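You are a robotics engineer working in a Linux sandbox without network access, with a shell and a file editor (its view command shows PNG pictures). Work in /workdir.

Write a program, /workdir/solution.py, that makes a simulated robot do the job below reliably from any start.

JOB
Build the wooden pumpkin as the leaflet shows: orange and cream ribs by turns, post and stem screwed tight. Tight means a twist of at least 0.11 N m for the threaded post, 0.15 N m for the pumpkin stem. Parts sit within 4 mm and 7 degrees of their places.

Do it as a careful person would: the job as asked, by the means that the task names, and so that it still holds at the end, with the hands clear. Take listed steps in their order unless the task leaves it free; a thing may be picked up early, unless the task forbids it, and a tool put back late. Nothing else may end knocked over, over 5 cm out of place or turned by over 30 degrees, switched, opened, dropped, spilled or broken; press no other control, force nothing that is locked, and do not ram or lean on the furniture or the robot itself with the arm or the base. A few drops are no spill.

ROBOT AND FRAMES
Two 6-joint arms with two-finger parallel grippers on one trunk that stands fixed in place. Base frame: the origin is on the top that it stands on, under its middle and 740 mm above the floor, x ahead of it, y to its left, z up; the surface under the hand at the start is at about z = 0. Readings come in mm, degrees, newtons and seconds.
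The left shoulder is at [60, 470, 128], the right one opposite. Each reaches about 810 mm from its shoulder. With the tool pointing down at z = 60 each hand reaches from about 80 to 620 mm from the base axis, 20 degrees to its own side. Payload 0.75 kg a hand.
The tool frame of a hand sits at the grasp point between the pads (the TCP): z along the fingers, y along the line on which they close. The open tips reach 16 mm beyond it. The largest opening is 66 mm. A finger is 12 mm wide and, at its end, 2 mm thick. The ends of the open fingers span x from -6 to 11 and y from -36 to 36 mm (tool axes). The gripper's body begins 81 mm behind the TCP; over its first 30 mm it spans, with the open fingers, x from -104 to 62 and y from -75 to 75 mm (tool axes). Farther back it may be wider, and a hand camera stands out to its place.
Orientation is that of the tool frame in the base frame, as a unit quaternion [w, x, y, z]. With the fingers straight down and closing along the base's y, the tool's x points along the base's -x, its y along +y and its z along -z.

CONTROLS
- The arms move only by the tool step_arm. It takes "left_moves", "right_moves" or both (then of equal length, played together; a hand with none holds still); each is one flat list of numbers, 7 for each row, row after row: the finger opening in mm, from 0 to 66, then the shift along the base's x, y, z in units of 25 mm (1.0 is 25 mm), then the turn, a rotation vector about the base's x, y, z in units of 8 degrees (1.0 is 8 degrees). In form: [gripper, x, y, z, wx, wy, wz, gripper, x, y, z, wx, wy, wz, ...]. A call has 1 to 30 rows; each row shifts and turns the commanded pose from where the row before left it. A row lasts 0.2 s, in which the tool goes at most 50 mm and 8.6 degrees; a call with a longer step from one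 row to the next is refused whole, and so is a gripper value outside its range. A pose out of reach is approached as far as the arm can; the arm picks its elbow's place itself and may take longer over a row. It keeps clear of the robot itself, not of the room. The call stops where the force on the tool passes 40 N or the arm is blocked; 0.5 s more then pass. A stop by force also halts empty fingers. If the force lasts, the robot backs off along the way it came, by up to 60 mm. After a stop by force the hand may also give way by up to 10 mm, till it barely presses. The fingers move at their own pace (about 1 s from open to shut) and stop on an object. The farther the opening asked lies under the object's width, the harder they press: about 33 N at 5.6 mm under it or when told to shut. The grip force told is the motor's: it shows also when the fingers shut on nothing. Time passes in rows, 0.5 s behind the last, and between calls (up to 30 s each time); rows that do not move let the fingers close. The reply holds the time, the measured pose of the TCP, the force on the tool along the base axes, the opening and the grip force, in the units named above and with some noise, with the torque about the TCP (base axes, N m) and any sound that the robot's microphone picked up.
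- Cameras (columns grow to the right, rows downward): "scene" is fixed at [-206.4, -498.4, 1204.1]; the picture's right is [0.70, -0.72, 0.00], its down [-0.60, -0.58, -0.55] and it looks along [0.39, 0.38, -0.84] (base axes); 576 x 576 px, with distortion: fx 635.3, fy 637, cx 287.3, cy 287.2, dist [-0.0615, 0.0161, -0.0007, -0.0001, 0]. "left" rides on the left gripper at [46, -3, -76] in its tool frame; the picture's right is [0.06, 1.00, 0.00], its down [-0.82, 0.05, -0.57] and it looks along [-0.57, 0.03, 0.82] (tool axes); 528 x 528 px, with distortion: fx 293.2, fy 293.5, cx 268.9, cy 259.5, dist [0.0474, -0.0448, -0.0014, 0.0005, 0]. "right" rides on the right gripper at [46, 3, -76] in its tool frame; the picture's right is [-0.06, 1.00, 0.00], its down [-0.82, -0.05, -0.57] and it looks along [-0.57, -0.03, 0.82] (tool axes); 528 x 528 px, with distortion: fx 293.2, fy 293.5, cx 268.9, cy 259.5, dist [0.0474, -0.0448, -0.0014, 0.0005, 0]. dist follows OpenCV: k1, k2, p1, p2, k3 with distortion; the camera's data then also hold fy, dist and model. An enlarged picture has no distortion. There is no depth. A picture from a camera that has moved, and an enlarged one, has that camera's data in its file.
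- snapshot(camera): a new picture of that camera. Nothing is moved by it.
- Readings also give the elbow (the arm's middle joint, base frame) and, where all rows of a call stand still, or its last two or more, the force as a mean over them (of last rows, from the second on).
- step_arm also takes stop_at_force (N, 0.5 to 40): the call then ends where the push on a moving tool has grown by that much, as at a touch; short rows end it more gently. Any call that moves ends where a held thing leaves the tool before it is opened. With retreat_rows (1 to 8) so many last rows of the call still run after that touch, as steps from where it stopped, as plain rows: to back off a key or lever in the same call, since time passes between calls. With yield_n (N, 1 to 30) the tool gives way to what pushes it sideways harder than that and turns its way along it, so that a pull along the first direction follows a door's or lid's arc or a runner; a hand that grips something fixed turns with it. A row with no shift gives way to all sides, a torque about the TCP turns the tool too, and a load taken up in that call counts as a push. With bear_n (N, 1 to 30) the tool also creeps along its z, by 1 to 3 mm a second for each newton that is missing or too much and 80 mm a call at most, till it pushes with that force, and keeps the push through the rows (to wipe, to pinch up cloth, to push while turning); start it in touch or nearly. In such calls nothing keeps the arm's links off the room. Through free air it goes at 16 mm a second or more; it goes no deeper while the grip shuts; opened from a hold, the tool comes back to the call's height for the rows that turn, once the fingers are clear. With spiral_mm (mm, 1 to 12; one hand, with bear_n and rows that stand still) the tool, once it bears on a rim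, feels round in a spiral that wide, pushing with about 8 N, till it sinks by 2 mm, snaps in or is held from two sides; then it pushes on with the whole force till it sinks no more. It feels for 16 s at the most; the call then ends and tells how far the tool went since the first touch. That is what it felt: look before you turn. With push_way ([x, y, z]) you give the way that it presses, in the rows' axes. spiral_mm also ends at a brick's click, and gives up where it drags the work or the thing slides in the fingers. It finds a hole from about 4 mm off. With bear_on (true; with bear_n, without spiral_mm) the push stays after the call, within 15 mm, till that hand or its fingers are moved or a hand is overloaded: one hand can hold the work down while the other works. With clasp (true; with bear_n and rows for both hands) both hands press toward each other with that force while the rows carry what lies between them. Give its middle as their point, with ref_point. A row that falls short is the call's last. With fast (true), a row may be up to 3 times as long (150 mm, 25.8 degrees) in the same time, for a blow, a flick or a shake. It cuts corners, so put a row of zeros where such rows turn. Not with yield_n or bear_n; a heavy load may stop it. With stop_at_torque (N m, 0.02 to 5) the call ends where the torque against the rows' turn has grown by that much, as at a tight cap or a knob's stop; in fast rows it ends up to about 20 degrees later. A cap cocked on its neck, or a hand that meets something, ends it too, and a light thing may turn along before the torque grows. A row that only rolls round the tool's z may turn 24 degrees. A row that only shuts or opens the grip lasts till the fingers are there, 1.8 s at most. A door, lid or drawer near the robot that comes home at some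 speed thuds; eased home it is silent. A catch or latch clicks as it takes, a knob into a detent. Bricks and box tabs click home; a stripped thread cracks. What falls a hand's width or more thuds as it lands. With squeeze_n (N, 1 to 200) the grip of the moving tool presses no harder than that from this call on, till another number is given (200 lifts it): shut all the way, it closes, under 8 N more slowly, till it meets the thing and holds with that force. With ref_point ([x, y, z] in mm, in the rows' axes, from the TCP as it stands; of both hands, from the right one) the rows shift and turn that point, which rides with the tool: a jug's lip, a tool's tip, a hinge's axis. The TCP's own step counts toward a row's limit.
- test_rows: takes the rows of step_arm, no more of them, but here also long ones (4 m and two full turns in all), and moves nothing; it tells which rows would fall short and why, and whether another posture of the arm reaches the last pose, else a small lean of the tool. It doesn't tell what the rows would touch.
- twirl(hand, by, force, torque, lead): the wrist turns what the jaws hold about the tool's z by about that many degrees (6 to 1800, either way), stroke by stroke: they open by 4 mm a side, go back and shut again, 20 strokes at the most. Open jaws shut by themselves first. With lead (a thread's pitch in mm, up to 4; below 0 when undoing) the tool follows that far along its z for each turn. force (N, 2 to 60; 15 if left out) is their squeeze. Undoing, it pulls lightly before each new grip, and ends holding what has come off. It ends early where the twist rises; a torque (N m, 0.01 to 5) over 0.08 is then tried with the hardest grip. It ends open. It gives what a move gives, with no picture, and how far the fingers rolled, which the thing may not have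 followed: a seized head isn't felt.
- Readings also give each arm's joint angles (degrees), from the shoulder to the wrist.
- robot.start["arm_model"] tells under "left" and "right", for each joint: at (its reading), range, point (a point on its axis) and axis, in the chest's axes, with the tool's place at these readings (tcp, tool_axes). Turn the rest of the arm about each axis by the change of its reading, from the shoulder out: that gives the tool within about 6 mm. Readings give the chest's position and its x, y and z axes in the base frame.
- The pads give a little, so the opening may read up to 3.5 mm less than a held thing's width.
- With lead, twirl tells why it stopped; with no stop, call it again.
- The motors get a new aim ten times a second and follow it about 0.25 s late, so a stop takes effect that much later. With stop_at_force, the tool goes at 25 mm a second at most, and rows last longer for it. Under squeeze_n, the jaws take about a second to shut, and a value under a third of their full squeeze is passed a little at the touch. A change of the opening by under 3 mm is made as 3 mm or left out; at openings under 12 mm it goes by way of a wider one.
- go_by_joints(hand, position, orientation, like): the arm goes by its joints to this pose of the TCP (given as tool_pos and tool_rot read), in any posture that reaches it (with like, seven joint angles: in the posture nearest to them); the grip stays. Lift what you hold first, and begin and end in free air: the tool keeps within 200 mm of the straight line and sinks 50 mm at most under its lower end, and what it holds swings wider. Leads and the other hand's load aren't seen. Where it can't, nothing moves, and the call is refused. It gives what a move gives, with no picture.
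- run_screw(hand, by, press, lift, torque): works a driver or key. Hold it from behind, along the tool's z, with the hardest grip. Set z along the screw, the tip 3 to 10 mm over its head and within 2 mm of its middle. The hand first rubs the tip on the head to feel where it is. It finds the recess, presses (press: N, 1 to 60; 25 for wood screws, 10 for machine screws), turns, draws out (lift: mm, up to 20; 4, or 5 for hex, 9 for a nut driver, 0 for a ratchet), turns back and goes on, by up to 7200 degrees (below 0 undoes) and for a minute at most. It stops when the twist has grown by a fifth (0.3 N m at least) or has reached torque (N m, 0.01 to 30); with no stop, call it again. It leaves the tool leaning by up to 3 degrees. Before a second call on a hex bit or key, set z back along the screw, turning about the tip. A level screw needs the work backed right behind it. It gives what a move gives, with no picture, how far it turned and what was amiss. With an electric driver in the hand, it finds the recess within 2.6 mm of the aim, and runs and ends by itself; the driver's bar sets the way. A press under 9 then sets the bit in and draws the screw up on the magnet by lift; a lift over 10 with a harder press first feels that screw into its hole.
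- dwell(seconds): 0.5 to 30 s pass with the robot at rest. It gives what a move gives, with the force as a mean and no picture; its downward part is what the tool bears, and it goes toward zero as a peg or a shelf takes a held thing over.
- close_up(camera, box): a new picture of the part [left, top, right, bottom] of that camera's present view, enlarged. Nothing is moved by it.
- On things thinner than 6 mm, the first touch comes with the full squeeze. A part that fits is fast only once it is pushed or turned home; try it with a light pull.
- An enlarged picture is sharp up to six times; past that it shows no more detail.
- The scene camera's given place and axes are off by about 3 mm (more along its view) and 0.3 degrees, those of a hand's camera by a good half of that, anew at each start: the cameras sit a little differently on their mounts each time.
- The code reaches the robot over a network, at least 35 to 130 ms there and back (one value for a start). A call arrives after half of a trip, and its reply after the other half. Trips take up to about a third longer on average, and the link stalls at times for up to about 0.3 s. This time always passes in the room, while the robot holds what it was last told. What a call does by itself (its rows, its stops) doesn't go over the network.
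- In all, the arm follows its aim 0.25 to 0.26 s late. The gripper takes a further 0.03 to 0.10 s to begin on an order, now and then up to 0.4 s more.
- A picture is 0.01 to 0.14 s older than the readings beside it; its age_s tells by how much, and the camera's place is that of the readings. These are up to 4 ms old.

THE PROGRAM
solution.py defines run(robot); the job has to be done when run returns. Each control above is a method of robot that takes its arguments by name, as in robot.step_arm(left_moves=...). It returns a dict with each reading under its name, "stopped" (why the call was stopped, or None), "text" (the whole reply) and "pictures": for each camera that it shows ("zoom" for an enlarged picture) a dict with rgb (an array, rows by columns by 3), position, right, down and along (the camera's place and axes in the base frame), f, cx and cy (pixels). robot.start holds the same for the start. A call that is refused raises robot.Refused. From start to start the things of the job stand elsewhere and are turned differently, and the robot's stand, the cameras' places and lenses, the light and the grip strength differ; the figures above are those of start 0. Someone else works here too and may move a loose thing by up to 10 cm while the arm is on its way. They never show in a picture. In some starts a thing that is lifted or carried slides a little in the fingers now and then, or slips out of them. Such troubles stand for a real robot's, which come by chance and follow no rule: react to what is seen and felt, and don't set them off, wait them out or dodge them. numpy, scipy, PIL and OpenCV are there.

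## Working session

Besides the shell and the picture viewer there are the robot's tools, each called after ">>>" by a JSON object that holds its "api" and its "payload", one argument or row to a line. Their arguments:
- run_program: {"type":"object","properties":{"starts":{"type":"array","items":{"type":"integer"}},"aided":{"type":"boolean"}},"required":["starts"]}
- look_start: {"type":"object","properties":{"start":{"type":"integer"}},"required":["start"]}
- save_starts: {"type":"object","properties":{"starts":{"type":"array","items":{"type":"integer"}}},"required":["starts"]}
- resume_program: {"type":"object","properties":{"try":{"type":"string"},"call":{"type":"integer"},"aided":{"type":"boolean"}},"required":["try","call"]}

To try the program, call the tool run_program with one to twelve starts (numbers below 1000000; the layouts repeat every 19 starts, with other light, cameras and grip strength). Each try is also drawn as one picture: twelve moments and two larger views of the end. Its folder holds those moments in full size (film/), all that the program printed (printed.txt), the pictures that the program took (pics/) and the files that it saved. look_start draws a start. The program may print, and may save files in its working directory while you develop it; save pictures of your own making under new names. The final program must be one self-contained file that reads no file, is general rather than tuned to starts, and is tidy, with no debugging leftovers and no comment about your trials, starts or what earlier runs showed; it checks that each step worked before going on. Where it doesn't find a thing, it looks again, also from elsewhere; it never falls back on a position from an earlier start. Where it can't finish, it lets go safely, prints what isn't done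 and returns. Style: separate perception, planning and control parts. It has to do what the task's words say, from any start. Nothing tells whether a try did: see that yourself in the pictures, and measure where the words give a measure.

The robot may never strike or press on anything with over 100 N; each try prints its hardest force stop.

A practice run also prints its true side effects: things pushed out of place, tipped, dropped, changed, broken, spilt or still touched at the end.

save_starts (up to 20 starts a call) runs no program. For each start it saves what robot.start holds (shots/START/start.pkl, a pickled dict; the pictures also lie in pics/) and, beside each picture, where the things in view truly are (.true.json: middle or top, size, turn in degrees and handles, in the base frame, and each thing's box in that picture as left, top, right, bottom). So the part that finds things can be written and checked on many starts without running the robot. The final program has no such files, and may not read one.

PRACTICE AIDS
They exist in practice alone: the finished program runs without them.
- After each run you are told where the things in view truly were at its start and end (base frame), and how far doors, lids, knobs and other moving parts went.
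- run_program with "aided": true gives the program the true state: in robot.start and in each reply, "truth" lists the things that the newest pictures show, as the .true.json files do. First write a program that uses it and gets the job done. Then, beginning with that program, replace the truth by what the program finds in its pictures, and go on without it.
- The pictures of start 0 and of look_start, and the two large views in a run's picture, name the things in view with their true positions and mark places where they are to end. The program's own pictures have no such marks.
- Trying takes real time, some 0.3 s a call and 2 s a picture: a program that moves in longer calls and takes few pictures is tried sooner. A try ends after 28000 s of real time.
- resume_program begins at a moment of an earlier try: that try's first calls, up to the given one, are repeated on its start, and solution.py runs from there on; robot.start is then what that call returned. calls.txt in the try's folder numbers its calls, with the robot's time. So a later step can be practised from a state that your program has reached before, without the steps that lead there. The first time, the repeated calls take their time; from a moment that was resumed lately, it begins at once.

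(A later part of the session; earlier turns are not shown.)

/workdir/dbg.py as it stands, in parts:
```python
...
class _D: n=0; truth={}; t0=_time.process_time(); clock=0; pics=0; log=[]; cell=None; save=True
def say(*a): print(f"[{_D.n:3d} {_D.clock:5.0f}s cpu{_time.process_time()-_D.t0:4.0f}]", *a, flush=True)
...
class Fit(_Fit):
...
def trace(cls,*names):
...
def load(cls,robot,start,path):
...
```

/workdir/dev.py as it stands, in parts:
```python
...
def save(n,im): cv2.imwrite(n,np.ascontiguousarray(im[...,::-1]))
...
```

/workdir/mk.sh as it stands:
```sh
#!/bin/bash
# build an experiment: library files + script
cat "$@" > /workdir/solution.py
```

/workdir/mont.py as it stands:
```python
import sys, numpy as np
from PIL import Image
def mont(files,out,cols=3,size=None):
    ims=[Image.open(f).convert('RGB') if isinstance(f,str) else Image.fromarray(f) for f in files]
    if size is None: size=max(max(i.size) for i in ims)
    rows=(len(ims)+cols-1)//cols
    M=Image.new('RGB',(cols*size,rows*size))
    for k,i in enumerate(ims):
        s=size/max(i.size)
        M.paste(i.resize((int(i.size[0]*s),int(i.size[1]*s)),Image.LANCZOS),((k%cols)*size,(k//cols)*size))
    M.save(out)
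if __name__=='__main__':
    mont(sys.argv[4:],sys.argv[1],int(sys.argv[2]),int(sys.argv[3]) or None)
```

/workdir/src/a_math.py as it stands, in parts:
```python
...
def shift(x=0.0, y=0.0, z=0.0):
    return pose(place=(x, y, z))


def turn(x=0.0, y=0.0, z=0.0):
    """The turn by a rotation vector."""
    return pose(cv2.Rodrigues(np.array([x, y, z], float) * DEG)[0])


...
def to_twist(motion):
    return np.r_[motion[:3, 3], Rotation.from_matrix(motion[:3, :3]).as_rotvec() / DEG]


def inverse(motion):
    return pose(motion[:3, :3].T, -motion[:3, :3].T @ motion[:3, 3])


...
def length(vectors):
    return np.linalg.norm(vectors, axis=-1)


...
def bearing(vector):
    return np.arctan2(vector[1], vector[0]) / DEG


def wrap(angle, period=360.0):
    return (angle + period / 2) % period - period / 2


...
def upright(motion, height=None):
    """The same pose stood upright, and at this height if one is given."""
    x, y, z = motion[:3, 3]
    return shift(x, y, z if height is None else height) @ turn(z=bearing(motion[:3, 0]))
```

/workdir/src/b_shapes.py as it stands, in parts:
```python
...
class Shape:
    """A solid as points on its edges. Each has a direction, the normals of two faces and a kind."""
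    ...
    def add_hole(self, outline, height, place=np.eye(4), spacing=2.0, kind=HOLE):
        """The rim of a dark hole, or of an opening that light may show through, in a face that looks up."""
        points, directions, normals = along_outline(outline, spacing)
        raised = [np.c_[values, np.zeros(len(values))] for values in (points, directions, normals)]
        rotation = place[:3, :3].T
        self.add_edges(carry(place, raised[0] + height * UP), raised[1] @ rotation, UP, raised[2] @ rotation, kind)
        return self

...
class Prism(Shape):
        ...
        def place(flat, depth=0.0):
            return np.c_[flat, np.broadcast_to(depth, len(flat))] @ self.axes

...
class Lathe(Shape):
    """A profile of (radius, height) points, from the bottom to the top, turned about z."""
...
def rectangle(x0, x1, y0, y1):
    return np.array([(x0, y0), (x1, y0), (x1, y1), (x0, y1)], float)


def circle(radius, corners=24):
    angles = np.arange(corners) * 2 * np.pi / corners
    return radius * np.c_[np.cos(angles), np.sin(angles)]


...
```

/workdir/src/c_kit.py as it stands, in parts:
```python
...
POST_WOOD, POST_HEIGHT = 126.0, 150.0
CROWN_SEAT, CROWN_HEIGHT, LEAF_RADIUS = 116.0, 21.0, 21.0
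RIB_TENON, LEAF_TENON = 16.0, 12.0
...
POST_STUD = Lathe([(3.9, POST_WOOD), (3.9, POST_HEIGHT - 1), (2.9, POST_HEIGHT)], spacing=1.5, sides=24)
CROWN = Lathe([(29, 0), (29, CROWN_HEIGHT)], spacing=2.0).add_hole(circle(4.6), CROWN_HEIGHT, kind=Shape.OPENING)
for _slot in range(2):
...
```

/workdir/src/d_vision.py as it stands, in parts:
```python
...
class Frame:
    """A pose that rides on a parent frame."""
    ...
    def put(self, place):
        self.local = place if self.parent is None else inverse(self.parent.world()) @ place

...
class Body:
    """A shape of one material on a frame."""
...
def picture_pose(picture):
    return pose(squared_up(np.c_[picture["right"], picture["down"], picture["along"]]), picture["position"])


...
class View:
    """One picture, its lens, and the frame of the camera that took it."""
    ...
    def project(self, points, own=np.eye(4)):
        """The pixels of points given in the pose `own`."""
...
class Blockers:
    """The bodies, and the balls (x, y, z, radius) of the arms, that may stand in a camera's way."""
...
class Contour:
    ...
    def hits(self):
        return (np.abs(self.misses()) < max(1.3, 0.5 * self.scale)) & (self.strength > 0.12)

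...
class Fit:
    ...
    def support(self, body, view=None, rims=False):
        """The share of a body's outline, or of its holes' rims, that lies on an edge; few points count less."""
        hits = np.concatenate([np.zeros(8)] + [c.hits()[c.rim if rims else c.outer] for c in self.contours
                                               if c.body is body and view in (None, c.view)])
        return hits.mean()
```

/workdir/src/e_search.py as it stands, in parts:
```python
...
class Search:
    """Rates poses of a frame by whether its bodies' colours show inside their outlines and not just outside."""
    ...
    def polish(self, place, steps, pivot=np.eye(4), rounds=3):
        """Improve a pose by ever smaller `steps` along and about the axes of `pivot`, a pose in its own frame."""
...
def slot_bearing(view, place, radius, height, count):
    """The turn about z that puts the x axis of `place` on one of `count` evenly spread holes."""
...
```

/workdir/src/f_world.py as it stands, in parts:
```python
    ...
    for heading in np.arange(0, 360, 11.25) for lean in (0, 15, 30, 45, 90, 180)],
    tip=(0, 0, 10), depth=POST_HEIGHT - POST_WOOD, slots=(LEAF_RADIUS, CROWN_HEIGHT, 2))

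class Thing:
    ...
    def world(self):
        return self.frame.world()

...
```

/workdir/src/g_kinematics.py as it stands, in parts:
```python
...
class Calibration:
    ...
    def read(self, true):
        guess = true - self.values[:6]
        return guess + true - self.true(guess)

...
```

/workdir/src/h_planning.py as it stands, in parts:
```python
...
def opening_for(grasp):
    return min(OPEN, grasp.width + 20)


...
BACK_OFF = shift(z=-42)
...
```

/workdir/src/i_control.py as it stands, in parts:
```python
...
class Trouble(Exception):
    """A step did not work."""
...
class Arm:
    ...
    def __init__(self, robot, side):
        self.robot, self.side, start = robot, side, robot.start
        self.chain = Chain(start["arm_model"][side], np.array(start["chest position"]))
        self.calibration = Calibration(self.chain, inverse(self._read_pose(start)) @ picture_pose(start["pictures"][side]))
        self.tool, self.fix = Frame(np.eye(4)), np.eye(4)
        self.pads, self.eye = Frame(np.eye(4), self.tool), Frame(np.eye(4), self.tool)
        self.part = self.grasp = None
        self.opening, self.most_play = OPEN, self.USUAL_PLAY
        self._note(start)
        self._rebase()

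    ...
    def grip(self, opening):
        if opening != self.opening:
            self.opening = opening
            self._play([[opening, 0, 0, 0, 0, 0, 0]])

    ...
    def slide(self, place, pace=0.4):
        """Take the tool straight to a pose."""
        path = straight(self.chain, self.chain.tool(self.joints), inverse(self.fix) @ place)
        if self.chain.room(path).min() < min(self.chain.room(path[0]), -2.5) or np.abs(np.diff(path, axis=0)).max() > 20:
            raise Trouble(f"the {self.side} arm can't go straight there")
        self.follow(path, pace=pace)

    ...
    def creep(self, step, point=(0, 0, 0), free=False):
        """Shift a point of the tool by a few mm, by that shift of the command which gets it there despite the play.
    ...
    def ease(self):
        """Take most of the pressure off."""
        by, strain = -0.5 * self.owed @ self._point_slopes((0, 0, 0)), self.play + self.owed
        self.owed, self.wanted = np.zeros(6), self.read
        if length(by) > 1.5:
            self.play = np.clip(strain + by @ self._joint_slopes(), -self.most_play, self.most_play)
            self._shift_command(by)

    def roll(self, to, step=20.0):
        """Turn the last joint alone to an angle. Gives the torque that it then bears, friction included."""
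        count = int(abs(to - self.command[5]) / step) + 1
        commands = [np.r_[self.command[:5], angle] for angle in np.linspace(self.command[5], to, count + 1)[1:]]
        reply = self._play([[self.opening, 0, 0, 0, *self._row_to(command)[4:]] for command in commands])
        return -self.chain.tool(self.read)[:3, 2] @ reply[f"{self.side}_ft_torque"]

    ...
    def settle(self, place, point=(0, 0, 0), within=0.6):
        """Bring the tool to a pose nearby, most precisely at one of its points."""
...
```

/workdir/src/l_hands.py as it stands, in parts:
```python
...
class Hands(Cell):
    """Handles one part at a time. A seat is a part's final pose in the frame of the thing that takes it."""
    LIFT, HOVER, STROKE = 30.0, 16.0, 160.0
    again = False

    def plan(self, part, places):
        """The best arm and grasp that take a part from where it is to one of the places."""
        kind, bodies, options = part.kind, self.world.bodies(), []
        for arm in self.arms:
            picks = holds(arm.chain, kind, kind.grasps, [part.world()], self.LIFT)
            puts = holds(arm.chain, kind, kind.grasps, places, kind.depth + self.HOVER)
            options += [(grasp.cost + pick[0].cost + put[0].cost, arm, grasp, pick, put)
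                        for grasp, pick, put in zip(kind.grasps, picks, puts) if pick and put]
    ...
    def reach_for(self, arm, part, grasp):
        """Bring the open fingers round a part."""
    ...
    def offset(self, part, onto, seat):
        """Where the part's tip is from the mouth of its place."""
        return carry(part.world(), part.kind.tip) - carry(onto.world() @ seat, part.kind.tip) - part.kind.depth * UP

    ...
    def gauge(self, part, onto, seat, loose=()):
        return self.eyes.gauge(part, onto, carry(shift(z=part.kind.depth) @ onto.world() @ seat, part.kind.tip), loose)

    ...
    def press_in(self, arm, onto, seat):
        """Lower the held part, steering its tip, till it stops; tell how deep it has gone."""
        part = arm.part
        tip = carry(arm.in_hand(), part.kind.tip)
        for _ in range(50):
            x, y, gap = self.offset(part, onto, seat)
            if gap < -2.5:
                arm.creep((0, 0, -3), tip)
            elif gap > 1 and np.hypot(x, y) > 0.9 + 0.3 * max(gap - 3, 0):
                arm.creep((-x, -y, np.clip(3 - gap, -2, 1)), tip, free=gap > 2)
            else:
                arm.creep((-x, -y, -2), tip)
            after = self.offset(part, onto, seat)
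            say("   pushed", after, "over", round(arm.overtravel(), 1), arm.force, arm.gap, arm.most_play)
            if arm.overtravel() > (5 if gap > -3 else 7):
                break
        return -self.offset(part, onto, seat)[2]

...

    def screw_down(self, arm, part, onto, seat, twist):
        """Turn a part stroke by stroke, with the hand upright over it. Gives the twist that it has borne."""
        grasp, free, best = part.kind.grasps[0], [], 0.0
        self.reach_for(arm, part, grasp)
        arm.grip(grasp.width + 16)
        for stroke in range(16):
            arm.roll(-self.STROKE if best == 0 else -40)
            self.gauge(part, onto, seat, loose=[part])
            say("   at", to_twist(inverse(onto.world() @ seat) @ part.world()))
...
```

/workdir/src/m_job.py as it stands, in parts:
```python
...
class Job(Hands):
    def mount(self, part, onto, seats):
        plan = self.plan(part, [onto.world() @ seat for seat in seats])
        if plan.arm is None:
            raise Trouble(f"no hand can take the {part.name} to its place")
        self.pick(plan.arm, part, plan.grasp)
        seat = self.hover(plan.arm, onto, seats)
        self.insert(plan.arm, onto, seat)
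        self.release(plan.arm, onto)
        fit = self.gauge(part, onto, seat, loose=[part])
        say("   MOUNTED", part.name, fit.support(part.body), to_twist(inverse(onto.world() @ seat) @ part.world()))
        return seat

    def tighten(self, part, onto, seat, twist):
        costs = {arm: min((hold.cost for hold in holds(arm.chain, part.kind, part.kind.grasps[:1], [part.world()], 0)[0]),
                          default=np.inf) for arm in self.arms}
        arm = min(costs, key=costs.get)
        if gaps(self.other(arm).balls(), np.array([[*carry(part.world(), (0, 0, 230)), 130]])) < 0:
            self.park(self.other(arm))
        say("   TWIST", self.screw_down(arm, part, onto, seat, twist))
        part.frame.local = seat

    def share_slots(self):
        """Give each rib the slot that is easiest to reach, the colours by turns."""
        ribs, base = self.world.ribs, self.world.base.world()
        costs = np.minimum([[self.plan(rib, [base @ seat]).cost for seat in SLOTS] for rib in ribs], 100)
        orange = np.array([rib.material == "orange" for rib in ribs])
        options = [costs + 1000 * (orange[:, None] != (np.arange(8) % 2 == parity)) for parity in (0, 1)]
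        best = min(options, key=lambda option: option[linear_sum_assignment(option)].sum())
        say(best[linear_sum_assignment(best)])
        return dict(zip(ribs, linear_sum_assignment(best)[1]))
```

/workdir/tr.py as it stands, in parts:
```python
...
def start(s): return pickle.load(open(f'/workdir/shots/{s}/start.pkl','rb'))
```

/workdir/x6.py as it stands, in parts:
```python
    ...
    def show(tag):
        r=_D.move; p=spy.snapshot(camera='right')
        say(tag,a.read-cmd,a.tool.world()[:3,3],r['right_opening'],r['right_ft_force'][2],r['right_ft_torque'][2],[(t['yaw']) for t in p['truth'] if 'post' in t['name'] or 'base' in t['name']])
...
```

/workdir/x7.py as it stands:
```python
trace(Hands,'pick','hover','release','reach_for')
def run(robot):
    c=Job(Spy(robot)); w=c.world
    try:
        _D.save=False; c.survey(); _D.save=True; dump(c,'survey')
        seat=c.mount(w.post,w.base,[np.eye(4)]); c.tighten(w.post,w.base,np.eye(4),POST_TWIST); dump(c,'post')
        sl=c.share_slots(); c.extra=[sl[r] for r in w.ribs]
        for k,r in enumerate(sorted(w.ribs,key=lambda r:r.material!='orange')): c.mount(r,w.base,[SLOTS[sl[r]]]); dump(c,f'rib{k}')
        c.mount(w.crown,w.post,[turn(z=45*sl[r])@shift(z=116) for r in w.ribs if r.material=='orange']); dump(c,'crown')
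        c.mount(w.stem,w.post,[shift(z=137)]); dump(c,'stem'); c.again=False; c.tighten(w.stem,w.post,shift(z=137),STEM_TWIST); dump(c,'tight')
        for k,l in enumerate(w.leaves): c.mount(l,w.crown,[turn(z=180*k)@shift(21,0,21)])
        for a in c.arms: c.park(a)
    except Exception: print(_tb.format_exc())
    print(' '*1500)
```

View /workdir/m.png

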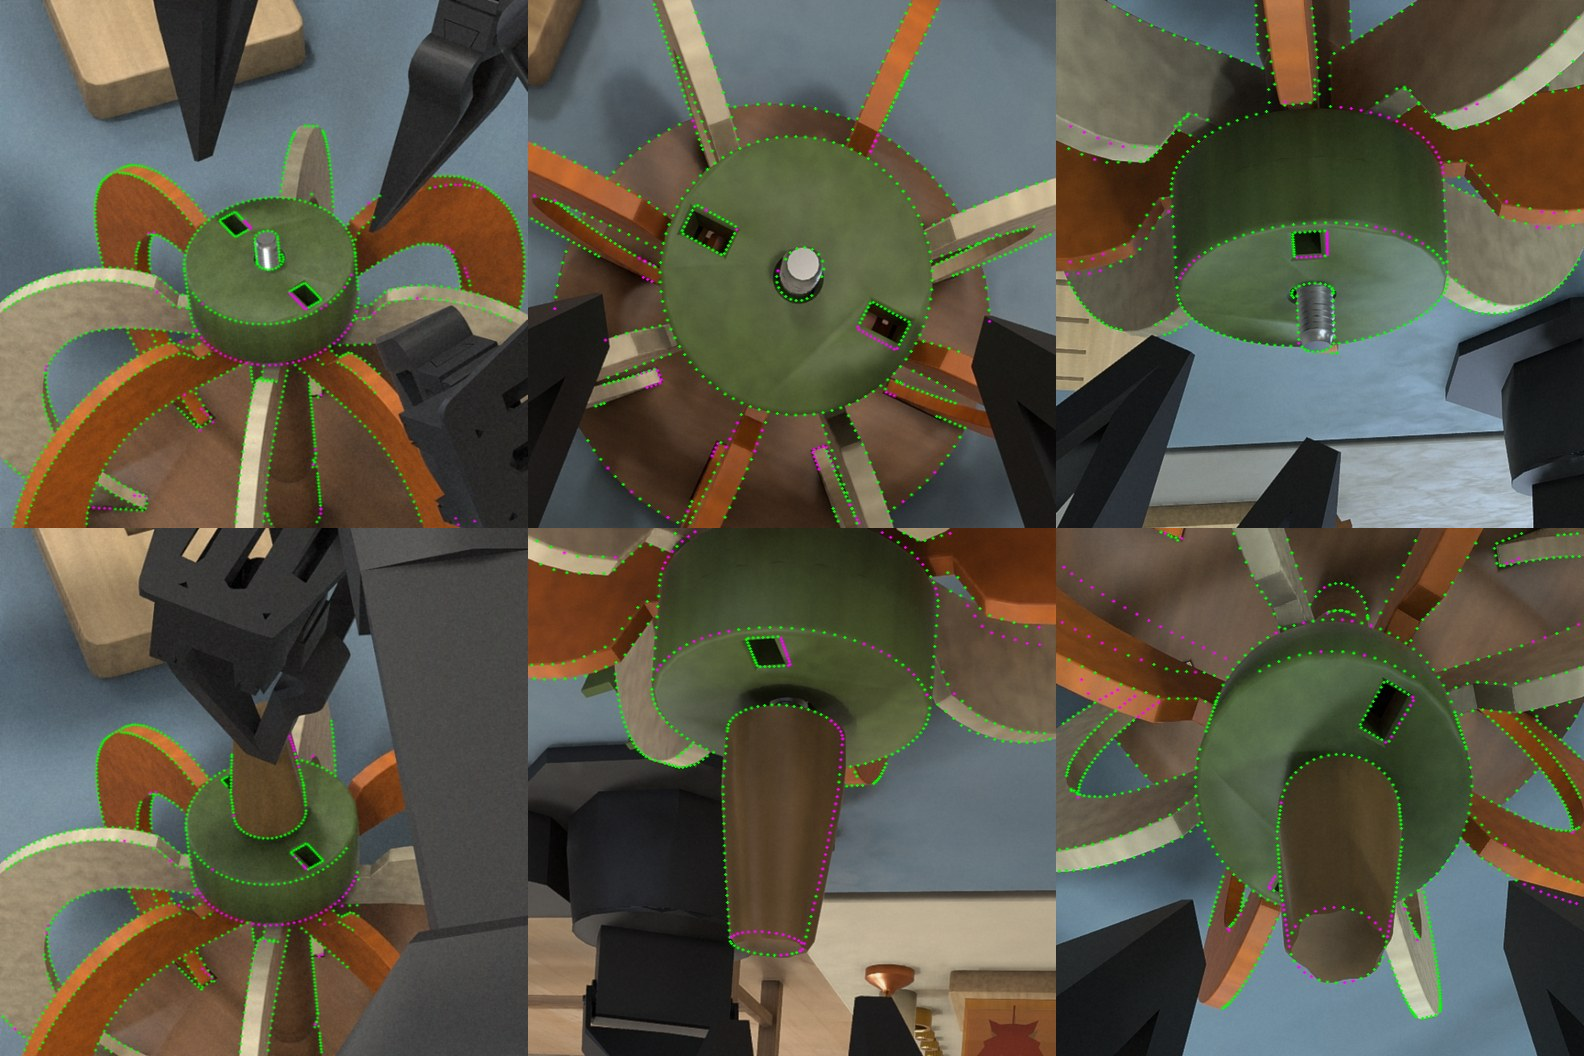

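```bash
cd /workdir && python3 - <<'E'
p='src/c_kit.py'; s=open(p).read()
s=s.replace("CROWN_SEAT, CROWN_HEIGHT, LEAF_RADIUS = 116.0,","CROWN_SEAT, CROWN_HEIGHT, LEAF_RADIUS = 118.0,")
open(p,'w').write(s)
p='src/f_world.py'; s=open(p).read()
s=s.replace("tip=(0, 0, 10), depth=POST_HEIGHT - POST_WOOD","tip=(0, 0, POST_WOOD - CROWN_SEAT), depth=POST_HEIGHT - POST_WOOD")
open(p,'w').write(s)
p='src/l_hands.py'; s=open(p).read()
s=s.replace("    again = False\n","")
import re
s=re.sub(r'\n *say\(.*','',s)
s=s.replace("            after = self.offset(part, onto, seat)\n","")
i=s.index('    def screw_down(')
s=s[:i]+'''    def seated(self, part, onto, seat):
        """Say whether the cameras show a part in its place."""
        part.frame.parent, part.frame.local = onto.frame, seat
        fit = self.gauge(part, onto, seat, loose=[part])
        off = to_twist(inverse(seat) @ part.frame.local)
        return fit.support(part.body) > 0.5 and length(off[:3]) < 3.0 and length(off[3:]) < 5.0

    def stroke(self, arm, friction, goal, snug):
        """Turn the gripped part till the wrist is at its end, the goal is reached or the fingers may have slipped.

        Gives the highest twist that the part has borne.
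        """
        twists = [0.1 * snug]
        while arm.command[5] < self.STROKE and sum(twist > 0.11 for twist in twists) < 4:
            step = 20 if max(twists[-2:]) < 0.08 else 4
            twists.append(arm.roll(arm.command[5] + step, step=8) - friction)
            if np.mean(twists[-2:]) > goal:
                break
        return np.convolve(twists, [0.5, 0.5]).max()

    def screw_down(self, arm, part, onto, seat, twist):
        """Turn a part stroke by stroke, with the hand upright over it, till it has borne well over the twist."""
        grasp, goal, borne = part.kind.grasps[0], twist + 0.07, []
        self.reach_for(arm, part, grasp)
        arm.roll(-self.STROKE)
        friction = np.mean([arm.roll(arm.command[5] + 4) for _ in range(8)][1:])
        while len(borne) < 12 and max(borne, default=0) < goal and sum(value > 0.11 for value in borne) < 4:
            snug = max(borne, default=0) > 0.08
            arm.roll(-40 if snug else -self.STROKE)
            self.gauge(part, onto, seat, loose=[part])
            tool = upright(part.world()) @ grasp.place
            arm.settle(tool @ turn(z=bearing((inverse(tool) @ arm.tool.world())[:3, 0])), within=0.7)
            arm.grip(0.0)
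            arm.creep((0, 0, -3))
            borne.append(self.stroke(arm, friction, goal, snug))
            arm.ease()
            arm.grip(opening_for(grasp))
        arm.slide(arm.tool.world() @ BACK_OFF)
        if max(borne) < twist + 0.02:
            raise Trouble(f"the {part.name} does not come tight")


'''
open(p,'w').write(s)
p='src/m_job.py'; s=open(p).read()
s=s.replace('''        fit = self.gauge(part, onto, seat, loose=[part])
        say("   MOUNTED", part.name, fit.support(part.body), to_twist(inverse(onto.world() @ seat) @ part.world()))
''','''        self.seated(part, onto, shift(z=part.kind.depth - part.kind.entry) @ seat)
''')
s=s.replace('''say("   TWIST", self.screw_down(arm, part, onto, seat, twist))
        part.frame.local = seat''','''self.screw_down(arm, part, onto, seat, twist)
        self.seated(part, onto, seat)''')
s=s.replace("        say(best[linear_sum_assignment(best)])\n","")
open(p,'w').write(s)
p='dbg.py'; s=open(p).read()
s+='''def after(cls,name,show):
    f=getattr(cls,name)
    def g(s,*a,**k):
        n=_D.n; r=f(s,*a,**k); t=show(s,r,_D.n-n,*a,**k)
        if t: say(*t)
        return r
    setattr(cls,name,g)
def _rel(part,onto,seat): return to_twist(inverse(onto.world()@seat)@part.world())
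after(Hands,'gauge',lambda s,fit,n,part,onto,seat,loose=():('   gauge',s.offset(part,onto,seat),_rel(part,onto,seat)[3:],f'sup {fit.support(part.body):.2f}',*[to_twist(a.pads.local) for a in s.arms if a.part]))
after(Hands,'press_in',lambda s,r,n,arm,*a:('   pressed',round(r,1),'calls',n,arm.force,arm.most_play))
after(Hands,'seated',lambda s,r,n,part,onto,seat:('   SEATED' if r else '   NOT-SEATED',part.name,_rel(part,onto,seat)))
after(Hands,'stroke',lambda s,r,n,arm,fr,goal,snug:('   stroke',round(r,3),'friction',round(fr,3),'calls',n,'gap',arm.gap))
after(Arm,'take',lambda s,r,n,*a:('   took',s.gap,_D.move[s.side+'_finger_force']))
trace(Hands,'pick','hover','release','screw_down')
'''
open(p,'w').write(s)
p='x7.py'; s=open(p).read()
s=s.replace("trace(Hands,'pick','hover','release','reach_for')\n","").replace("z=116","z=CROWN_SEAT").replace("z=137","z=CROWN_SEAT+21").replace("c.again=False; ","")
open(p,'w').write(s)
E
./mk.sh src/[a-y]_*.py dbg.py x7.py; python3 -c "import solution"
```

```text
(no output)
```

>>> {"api": "run_program", "payload": {
  "starts": [0,2,3,4],
  "aided": true
}}

```text
start 0: the program ran to its end; ended at 253 s after 151 calls; force stops 0; side effects: rp post is still touched; picture: runs/029_start0/film.png
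truly, at the start (base frame, mm): round pumpkin base middle [248.0, -5.0, 19.0], turned -89.0 degrees; orange rib middle [401.0, 407.0, 78.0], turned -145.0 degrees; cream rib middle [452.0, 335.0, 78.0], turned -145.0 degrees; orange rib middle [426.0, 371.0, 78.0], turned -145.0 degrees; cream rib middle [417.0, -289.0, 78.0], turned 154.0 degrees; orange rib middle [436.0, -249.0, 78.0], turned 154.0 degrees; cream rib middle [477.0, 299.0, 78.0], turned -145.0 degrees; orange rib middle [398.0, -328.0, 78.0], turned 154.0 degrees; cream rib middle [378.0, -368.0, 78.0], turned 154.0 degrees; green crown middle [294.0, 163.0, 11.0], turned -92.0 degrees; wooden leaf middle [97.0, -290.0, 43.0], turned -174.0 degrees; wooden leaf middle [101.0, -334.0, 43.0], turned -174.0 degrees; threaded post middle [497.0, 259.0, 81.0], turned 125.0 degrees; pumpkin stem middle [159.0, -142.0, 22.0], turned 103.0 degrees; long rib rack middle [446.0, 331.0, 11.0], turned -55.0 degrees; short rib rack middle [401.0, -306.0, 11.0], turned -116.0 degrees
truly, at the end (base frame, mm): round pumpkin base middle [248.0, -5.0, 19.0], turned -90.0 degrees; orange rib middle [401.0, 407.0, 78.0], turned -145.0 degrees; cream rib middle [452.0, 335.0, 78.0], turned -145.0 degrees; orange rib middle [426.0, 371.0, 78.0], turned -145.0 degrees; cream rib middle [417.0, -289.0, 78.0], turned 154.0 degrees; orange rib middle [436.0, -249.0, 78.0], turned 154.0 degrees; cream rib middle [477.0, 299.0, 78.0], turned -145.0 degrees; orange rib middle [398.0, -328.0, 78.0], turned 154.0 degrees; cream rib middle [378.0, -368.0, 78.0], turned 154.0 degrees; green crown middle [294.0, 163.0, 11.0], turned -92.0 degrees; wooden leaf middle [97.0, -290.0, 43.0], turned -174.0 degrees; wooden leaf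 middle [101.0, -334.0, 43.0], turned -174.0 degrees; threaded post middle [249.0, -5.0, 103.0], turned 156.0 degrees; pumpkin stem middle [159.0, -142.0, 22.0], turned 103.0 degrees; leaf block middle [122.0, -310.0, 11.0], turned -84.0 degrees; short rib rack middle [401.0, -306.0, 11.0], turned -116.0 degrees
py", line 1816, in tighten
    self.screw_down(arm, part, onto, seat, twist)
    ~~~~~~~~~~~~~~~^^^^^^^^^^^^^^^^^^^^^^^^^^^^^^
  File "solution.py", line 1876, in g
    try: return f(s,*a,**k)
                ~^^^^^^^^^^
  File "solution.py", line 1783, in screw_down
    borne.append(self.stroke(arm, friction, goal, snug))
                 ~~~~~~~~~~~^^^^^^^^^^^^^^^^^^^^^^^^^^^
  File "solution.py", line 1917, in g
    n=_D.n; r=f(s,*a,**k); t=show(s,r,_D.n-n,*a,**k)
              ~^^^^^^^^^^
  File "solution.py", line 1764, in stroke
    twists.append(arm.roll(arm.command[5] + step, step=8) - friction)
                  ~~~~~~~~^^^^^^^^^^^^^^^^^^^^^^^^^^^^^^^
  File "solution.py", line 1303, in roll
    reply = self._play([[self.opening, 0, 0, 0, *self._row_to(command)[4:]] for command in commands])
  File "solution.py", line 1213, in _play
    raise Trouble(f"the {self.side} arm stopped: {reply['stopped'] or 'out of reach'}")
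<run_path>.Trouble: the right arm stopped: out of reach

start 2: the program ran to its end; ended at 269 s after 192 calls; force stops 0; side effects: rp post is still touched; picture: runs/029_start2/film.png
truly, at the start (base frame, mm): round pumpkin base middle [260.0, -64.0, 19.0], turned -83.0 degrees; orange rib middle [414.0, 403.0, 78.0], turned 149.0 degrees; cream rib middle [368.0, 327.0, 78.0], turned 149.0 degrees; orange rib middle [391.0, 365.0, 78.0], turned 149.0 degrees; cream rib middle [500.0, -279.0, 78.0], turned -143.0 degrees; orange rib middle [474.0, -243.0, 78.0], turned -143.0 degrees; cream rib middle [346.0, 289.0, 78.0], turned 149.0 degrees; orange rib middle [526.0, -314.0, 78.0], turned -143.0 degrees; cream rib middle [553.0, -349.0, 78.0], turned -143.0 degrees; green crown middle [232.0, 92.0, 11.0], turned -92.0 degrees; wooden leaf middle [182.0, -272.0, 43.0], turned -161.0 degrees; wooden leaf middle [197.0, -314.0, 43.0], turned -161.0 degrees; threaded post middle [318.0, 255.0, 81.0], turned 59.0 degrees; pumpkin stem middle [335.0, -230.0, 22.0], turned 70.0 degrees; short rib rack middle [508.0, -300.0, 11.0], turned -53.0 degrees; long rib rack middle [363.0, 330.0, 11.0], turned -121.0 degrees
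truly, at the end (base frame, mm): round pumpkin base middle [260.0, -63.0, 19.0], turned -83.0 degrees; orange rib middle [414.0, 403.0, 78.0], turned 149.0 degrees; cream rib middle [368.0, 327.0, 78.0], turned 149.0 degrees; orange rib middle [391.0, 365.0, 78.0], turned 149.0 degrees; cream rib middle [500.0, -279.0, 78.0], turned -143.0 degrees; orange rib middle [474.0, -243.0, 78.0], turned -143.0 degrees; cream rib middle [346.0, 289.0, 78.0], turned 149.0 degrees; orange rib middle [526.0, -314.0, 78.0], turned -143.0 degrees; cream rib middle [553.0, -349.0, 78.0], turned -143.0 degrees; green crown middle [232.0, 92.0, 11.0], turned -92.0 degrees; wooden leaf middle [182.0, -272.0, 43.0], turned -161.0 degrees; wooden leaf middle [197.0, -314.0, 43.0], turned -161.0 degrees; threaded post middle [260.0, -63.0, 103.0], turned -57.0 degrees; pumpkin stem middle [335.0, -230.0, 22.0], turned 70.0 degrees; leaf block middle [212.0, -285.0, 11.0], turned -71.0 degrees; short rib rack middle [508.0, -300.0, 11.0], turned -53.0 degrees
py", line 1816, in tighten
    self.screw_down(arm, part, onto, seat, twist)
    ~~~~~~~~~~~~~~~^^^^^^^^^^^^^^^^^^^^^^^^^^^^^^
  File "solution.py", line 1876, in g
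    try: return f(s,*a,**k)
                ~^^^^^^^^^^
  File "solution.py", line 1783, in screw_down
    borne.append(self.stroke(arm, friction, goal, snug))
                 ~~~~~~~~~~~^^^^^^^^^^^^^^^^^^^^^^^^^^^
  File "solution.py", line 1917, in g
    n=_D.n; r=f(s,*a,**k); t=show(s,r,_D.n-n,*a,**k)
              ~^^^^^^^^^^
  File "solution.py", line 1764, in stroke
    twists.append(arm.roll(arm.command[5] + step, step=8) - friction)
                  ~~~~~~~~^^^^^^^^^^^^^^^^^^^^^^^^^^^^^^^
  File "solution.py", line 1303, in roll
    reply = self._play([[self.opening, 0, 0, 0, *self._row_to(command)[4:]] for command in commands])
  File "solution.py", line 1213, in _play
    raise Trouble(f"the {self.side} arm stopped: {reply['stopped'] or 'out of reach'}")
<run_path>.Trouble: the right arm stopped: out of reach

start 3: the program ran to its end; ended at 230 s after 153 calls; force stops 0; side effects: rp post is still touched; picture: runs/029_start3/film.png
truly, at the start (base frame, mm): round pumpkin base middle [241.0, -21.0, 19.0], turned -103.0 degrees; orange rib middle [259.0, 379.0, 78.0], turned -144.0 degrees; cream rib middle [311.0, 307.0, 78.0], turned -144.0 degrees; orange rib middle [285.0, 343.0, 78.0], turned -144.0 degrees; cream rib middle [372.0, -285.0, 78.0], turned 173.0 degrees; orange rib middle [378.0, -242.0, 78.0], turned 173.0 degrees; cream rib middle [337.0, 272.0, 78.0], turned -144.0 degrees; orange rib middle [367.0, -329.0, 78.0], turned 173.0 degrees; cream rib middle [361.0, -373.0, 78.0], turned 173.0 degrees; green crown middle [250.0, 140.0, 11.0], turned -90.0 degrees; wooden leaf middle [192.0, -281.0, 43.0], turned -172.0 degrees; wooden leaf middle [198.0, -324.0, 43.0], turned -172.0 degrees; threaded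 post middle [357.0, 232.0, 81.0], turned 126.0 degrees; pumpkin stem middle [209.0, -186.0, 22.0], turned 104.0 degrees; short rib rack middle [363.0, -306.0, 11.0], turned -97.0 degrees; long rib rack middle [306.0, 304.0, 11.0], turned -54.0 degrees
truly, at the end (base frame, mm): round pumpkin base middle [241.0, -21.0, 19.0], turned -103.0 degrees; orange rib middle [259.0, 379.0, 78.0], turned -144.0 degrees; cream rib middle [311.0, 307.0, 78.0], turned -144.0 degrees; orange rib middle [285.0, 343.0, 78.0], turned -144.0 degrees; cream rib middle [372.0, -285.0, 78.0], turned 173.0 degrees; orange rib middle [378.0, -242.0, 78.0], turned 173.0 degrees; cream rib middle [337.0, 272.0, 78.0], turned -144.0 degrees; orange rib middle [367.0, -329.0, 78.0], turned 173.0 degrees; cream rib middle [361.0, -373.0, 78.0], turned 173.0 degrees; green crown middle [250.0, 140.0, 11.0], turned -90.0 degrees; wooden leaf middle [192.0, -281.0, 43.0], turned -172.0 degrees; wooden leaf middle [198.0, -324.0, 43.0], turned -172.0 degrees; threaded post middle [242.0, -21.0, 103.0], turned -149.0 degrees; pumpkin stem middle [209.0, -186.0, 22.0], turned 104.0 degrees; leaf block middle [218.0, -299.0, 11.0], turned -82.0 degrees; short rib rack middle [363.0, -306.0, 11.0], turned -97.0 degrees
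py", line 1816, in tighten
    self.screw_down(arm, part, onto, seat, twist)
    ~~~~~~~~~~~~~~~^^^^^^^^^^^^^^^^^^^^^^^^^^^^^^
  File "solution.py", line 1876, in g
    try: return f(s,*a,**k)
                ~^^^^^^^^^^
  File "solution.py", line 1783, in screw_down
    borne.append(self.stroke(arm, friction, goal, snug))
                 ~~~~~~~~~~~^^^^^^^^^^^^^^^^^^^^^^^^^^^
  File "solution.py", line 1917, in g
    n=_D.n; r=f(s,*a,**k); t=show(s,r,_D.n-n,*a,**k)
              ~^^^^^^^^^^
  File "solution.py", line 1764, in stroke
    twists.append(arm.roll(arm.command[5] + step, step=8) - friction)
                  ~~~~~~~~^^^^^^^^^^^^^^^^^^^^^^^^^^^^^^^
  File "solution.py", line 1303, in roll
    reply = self._play([[self.opening, 0, 0, 0, *self._row_to(command)[4:]] for command in commands])
  File "solution.py", line 1213, in _play
    raise Trouble(f"the {self.side} arm stopped: {reply['stopped'] or 'out of reach'}")
<run_path>.Trouble: the right arm stopped: out of reach

start 4: the program ran to its end; ended at 28 s after 12 calls; force stops 0; side effects: none; picture: runs/029_start4/film.png
truly, at the start (base frame, mm): round pumpkin base middle [226.0, -47.0, 19.0], turned -63.0 degrees; orange rib middle [405.0, 426.0, 78.0], turned 164.0 degrees; cream rib middle [381.0, 341.0, 78.0], turned 164.0 degrees; orange rib middle [393.0, 383.0, 78.0], turned 164.0 degrees; cream rib middle [474.0, -237.0, 78.0], turned -168.0 degrees; orange rib middle [465.0, -194.0, 78.0], turned -168.0 degrees; cream rib middle [369.0, 298.0, 78.0], turned 164.0 degrees; orange rib middle [483.0, -280.0, 78.0], turned -168.0 degrees; cream rib middle [492.0, -324.0, 78.0], turned -168.0 degrees; green crown middle [303.0, 141.0, 11.0], turned -120.0 degrees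; wooden leaf middle [113.0, -254.0, 43.0], turned 180.0 degrees; wooden leaf middle [113.0, -298.0, 43.0], turned 180.0 degrees; threaded post middle [351.0, 258.0, 81.0], turned 74.0 degrees; pumpkin stem middle [214.0, -215.0, 22.0], turned 63.0 degrees; long rib rack middle [375.0, 343.0, 11.0], turned -106.0 degrees; short rib rack middle [472.0, -260.0, 11.0], turned -78.0 degrees
truly, at the end (base frame, mm): round pumpkin base middle [226.0, -47.0, 19.0], turned -63.0 degrees; orange rib middle [405.0, 426.0, 78.0], turned 164.0 degrees; cream rib middle [381.0, 341.0, 78.0], turned 164.0 degrees; orange rib middle [393.0, 383.0, 78.0], turned 164.0 degrees; cream rib middle [474.0, -237.0, 78.0], turned -168.0 degrees; orange rib middle [465.0, -194.0, 78.0], turned -168.0 degrees; cream rib middle [369.0, 298.0, 78.0], turned 164.0 degrees; orange rib middle [483.0, -280.0, 78.0], turned -168.0 degrees; cream rib middle [492.0, -324.0, 78.0], turned -168.0 degrees; green crown middle [303.0, 141.0, 11.0], turned -120.0 degrees; wooden leaf middle [113.0, -254.0, 43.0], turned 180.0 degrees; wooden leaf middle [113.0, -298.0, 43.0], turned 180.0 degrees; threaded post middle [351.0, 258.0, 81.0], turned 74.0 degrees; pumpkin stem middle [214.0, -215.0, 22.0], turned 63.0 degrees; turkey head middle [465.0, 820.0, 55.0], turned -90.0 degrees; turkey wing middle [267.0, 820.0, 27.0], turned -180.0 degrees
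     8s cpu  19]   fit f0009_4 rack:0.88 rib:0.92 rib:0.92 rib:0.93 rib:0.92 post:0.86 | long rack[ 0.1  1.8 -0.  -0.  -0.   0.5]
[ 10     8s cpu  20]   fit f0010_5 stem:0.87 | stem[ 0.5 -1.1  0.  -0.   0.   5.5]
[ 11     8s cpu  20]   fit f0011_6 block:0.73 leaf:0.81 leaf:0.85 | leaf block[ 0.8  2.1 -0.  -0.   0.  -1.9] leaf[-0.2 -0.4  0.3 -1.4  2.8 -0.4] leaf[-0.2 -0.6  0.3 -1.2  2.9 -0.3]
[ 12     8s cpu  20]   fit f0012_7 crown:0.64 | crown[-0.7 -0.5 -0.  -0.   0.  -4.3]
[ 12     8s cpu  20]   fit f0012_8 crown:0.41 | crown[ 0.1 -0.5 -0.   0.   0.   0.6]
Traceback (most recent call last):
  File "solution.py", line 1931, in run
    _D.save=False; c.survey(); _D.save=True; dump(c,'survey')
                   ~~~~~~~~^^
  File "solution.py", line 1568, in survey
    self.find_missing()
    ~~~~~~~~~~~~~~~~~^^
  File "solution.py", line 1579, in find_missing
    raise Trouble("not found: " + ", ".join(thing.name for thing in self.world.missing))
<run_path>.Trouble: not found: crown
```

```bash
cd /workdir; for d in $(ls -d runs/* | tail -4); do echo == $d; grep -e SEATED -e TROUBLE -e STOPPED -e Trouble -e Error $d/printed.txt | cut -c1-150; done
```

```text
== runs/029_start0
[106   190s cpu  29]    SEATED post [-0.06  0.03  0.33  0.07 -0.03  0.  ]
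[151   253s cpu  31] TROUBLE in screw_down : the right arm stopped: out of reach
    raise Trouble(f"the {self.side} arm stopped: {reply['stopped'] or 'out of reach'}")
<run_path>.Trouble: the right arm stopped: out of reach
== runs/029_start2
[137   202s cpu  34]    SEATED post [ 0.18 -0.17  0.28  0.3  -0.04  0.  ]
[192   269s cpu  35] TROUBLE in screw_down : the right arm stopped: out of reach
    raise Trouble(f"the {self.side} arm stopped: {reply['stopped'] or 'out of reach'}")
<run_path>.Trouble: the right arm stopped: out of reach
== runs/029_start3
[104   170s cpu  31]    SEATED post [-0.31  1.45 -0.68  0.51  0.2  -0.  ]
[153   230s cpu  32] TROUBLE in screw_down : the right arm stopped: out of reach
    raise Trouble(f"the {self.side} arm stopped: {reply['stopped'] or 'out of reach'}")
<run_path>.Trouble: the right arm stopped: out of reach
== runs/029_start4
    raise Trouble("not found: " + ", ".join(thing.name for thing in self.world.missing))
<run_path>.Trouble: not found: crown
```

```bash
cd /workdir && sed -i 's/arm.roll(arm.command\[5\] + step, step=8)/arm.roll(min(arm.command[5] + step, self.STROKE), step=8)/' src/l_hands.py && ls runs/029_start4/pics | tail -8; python3 mont.py m.png 3 528 $(ls runs/029_start4/pics/*.png | tail -1) $(ls runs/029_start4/pics/*scene.png | tail -1) runs/029_start4/film/$(ls runs/029_start4/film | tail -1)
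```

```text
011_zoom.json
011_zoom.png
013_zoom.json
013_zoom.png
014_zoom.json
014_zoom.png
015_zoom.json
015_zoom.png
```

View /workdir/m.png

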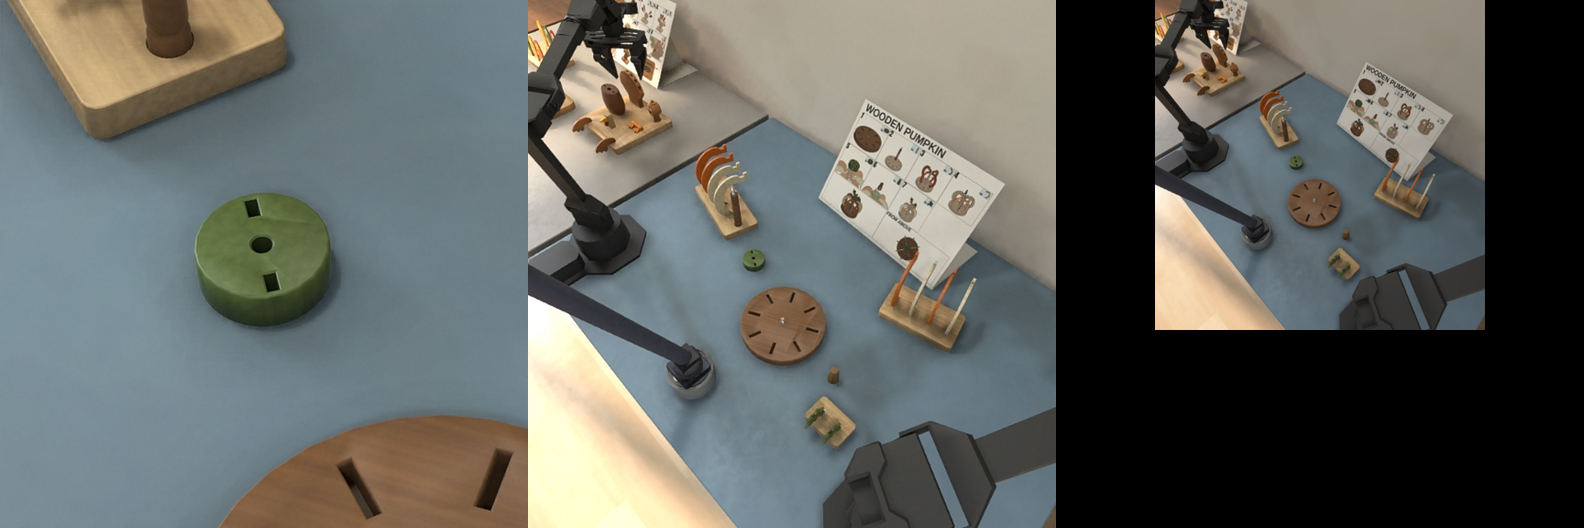

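```bash
cd /workdir && cat > a10.py <<'E'
import sys; exec(''.join(open(f).read() for f in sorted(__import__('glob').glob('src/[a-f]_*.py'))))
import json,pickle
from PIL import Image
np.set_printoptions(precision=2,suppress=True,linewidth=200)
def pic(f):
    d=json.load(open(f+'.json')); d['rgb']=np.array(Image.open(f+'.png').convert('RGB')); return d
p=pic('runs/029_start4/pics/015_zoom'); print({k:v for k,v in p.items() if k!='rgb'})
st=pickle.load(open('shots/4/start.pkl','rb')); v0=View(st['pictures']['scene'],Frame(picture_pose(st['pictures']['scene'])))
v=View(p,Frame(picture_pose(p)),v0.table_colour)
ims=[]
for prof in ([(29,0),(29,21)],[(28.2,0),(29,0.8),(29,20.2),(28.2,21)],[(27.5,0),(29,1.5),(29,19.5),(27.5,21)]):
    C=Lathe(prof,spacing=2.0).add_hole(circle(4.6),21,kind=Shape.OPENING)
    for k in range(2): C.add_hole(rectangle(21-4.9,21+4.9,-3.3,3.3),21,turn(z=180*k),spacing=1.0,kind=Shape.OPENING)
    fr=Frame(shift(303,141)@turn(z=-120)); b=Body(C,fr,'green')
    sc,pl=Search(v,fr,[b]).polish(fr.world(),(6,6,0,0,0,0)); fr.put(pl@turn(z=wrap(slot_bearing(v,pl,21,21,2),180)))
    for reach in (9,3):
        fit=Fit([v],[b],{fr:(reach,reach,0,0,0,2*reach)},Blockers([b]),reach); print(fit.support(b),fit.support(b,rims=True),to_twist(fr.world()))
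    im=cv2.resize(v.rgb,None,fx=3,fy=3,interpolation=cv2.INTER_CUBIC)
    for c in fit.contours:
        for q,o in zip(v.project(c.points,b.world()),c.hits()): cv2.circle(im,tuple(np.round((q+0.5)*3*16-8).astype(int)),24,(0,255,0) if o else (255,0,255),-1,cv2.LINE_AA,4)
    m=(v.project([0,0,10],b.world())*3).astype(int); ims.append(im[m[1]-260:m[1]+260,m[0]-260:m[0]+260])
Image.fromarray(np.hstack(ims)).save('m.png')
E
python3 a10.py
```

```text
{'position': [-122.8, -431.3, 905.4], 'right': [0.7095, -0.7047, 0.0], 'down': [-0.5566, -0.5603, -0.6134], 'along': [0.4323, 0.4352, -0.7898], 'f': 2903.4, 'cx': 532.5, 'cy': 300.5, 'age_s': 0.034}
0.4369747899159664 0.78 [ 305.02  135.06   -0.     -0.     -0.   -120.68]
0.42857142857142855 0.79 [ 305.03  135.05   -0.     -0.     -0.   -120.68]
0.453781512605042 0.81 [ 305.11  135.43   -0.      0.      0.   -120.69]
0.44537815126050423 0.82 [ 305.11  135.43   -0.      0.      0.   -120.7 ]
0.717948717948718 0.77 [ 305.28  135.77   -0.      0.      0.   -120.65]
0.717948717948718 0.77 [ 305.28  135.77   -0.      0.      0.   -120.65]
```

View /workdir/m.png

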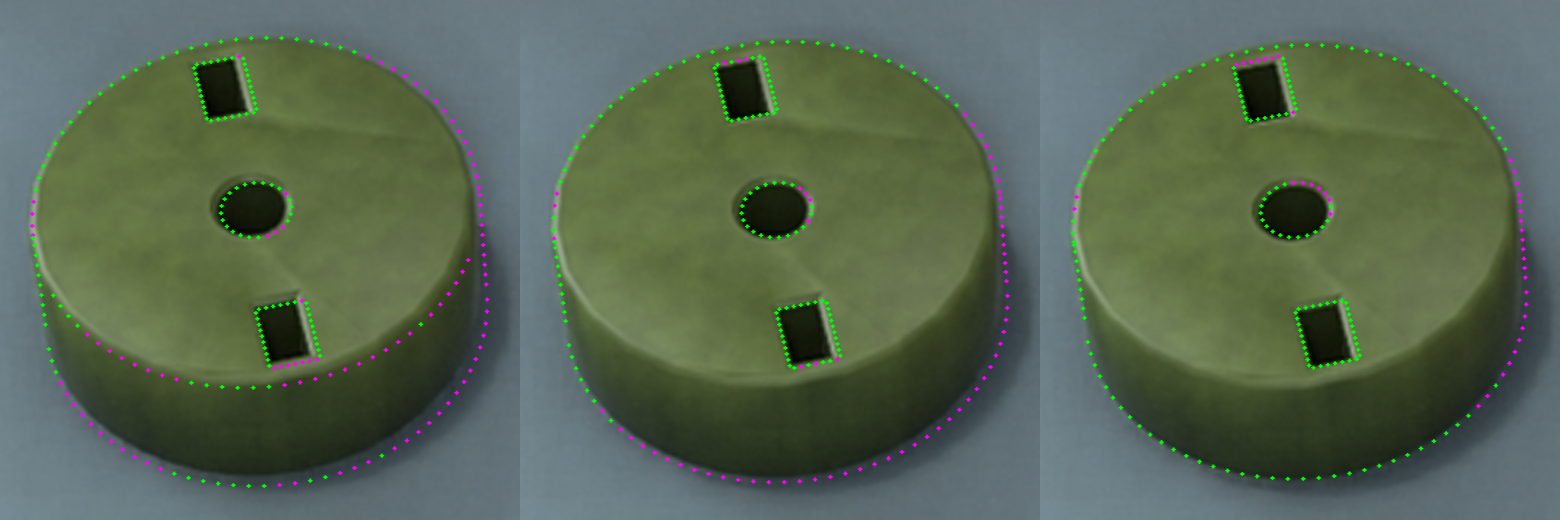

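```bash
cd /workdir && python3 - <<'E'
p='src/c_kit.py'; s=open(p).read()
s=s.replace("CROWN = Lathe([(29, 0), (29, CROWN_HEIGHT)], spacing=2.0).add_hole(circle(4.6), CROWN_HEIGHT, kind=Shape.OPENING)",
"CROWN = Lathe([(27.5, 0), (28.9, 1.4), (28.9, CROWN_HEIGHT - 1.2), (27.7, CROWN_HEIGHT)], spacing=2.0)\nCROWN.add_hole(circle(4.6), CROWN_HEIGHT, kind=Shape.OPENING)")
open(p,'w').write(s)
p='x7.py'; s=open(p).read()
s=s.replace("print(_tb.format_exc())","print(_tb.format_exc()[-900:])")
open(p,'w').write(s)
E
./mk.sh src/[a-y]_*.py dbg.py x7.py; python3 -c "import solution"
```

```text
(no output)
```

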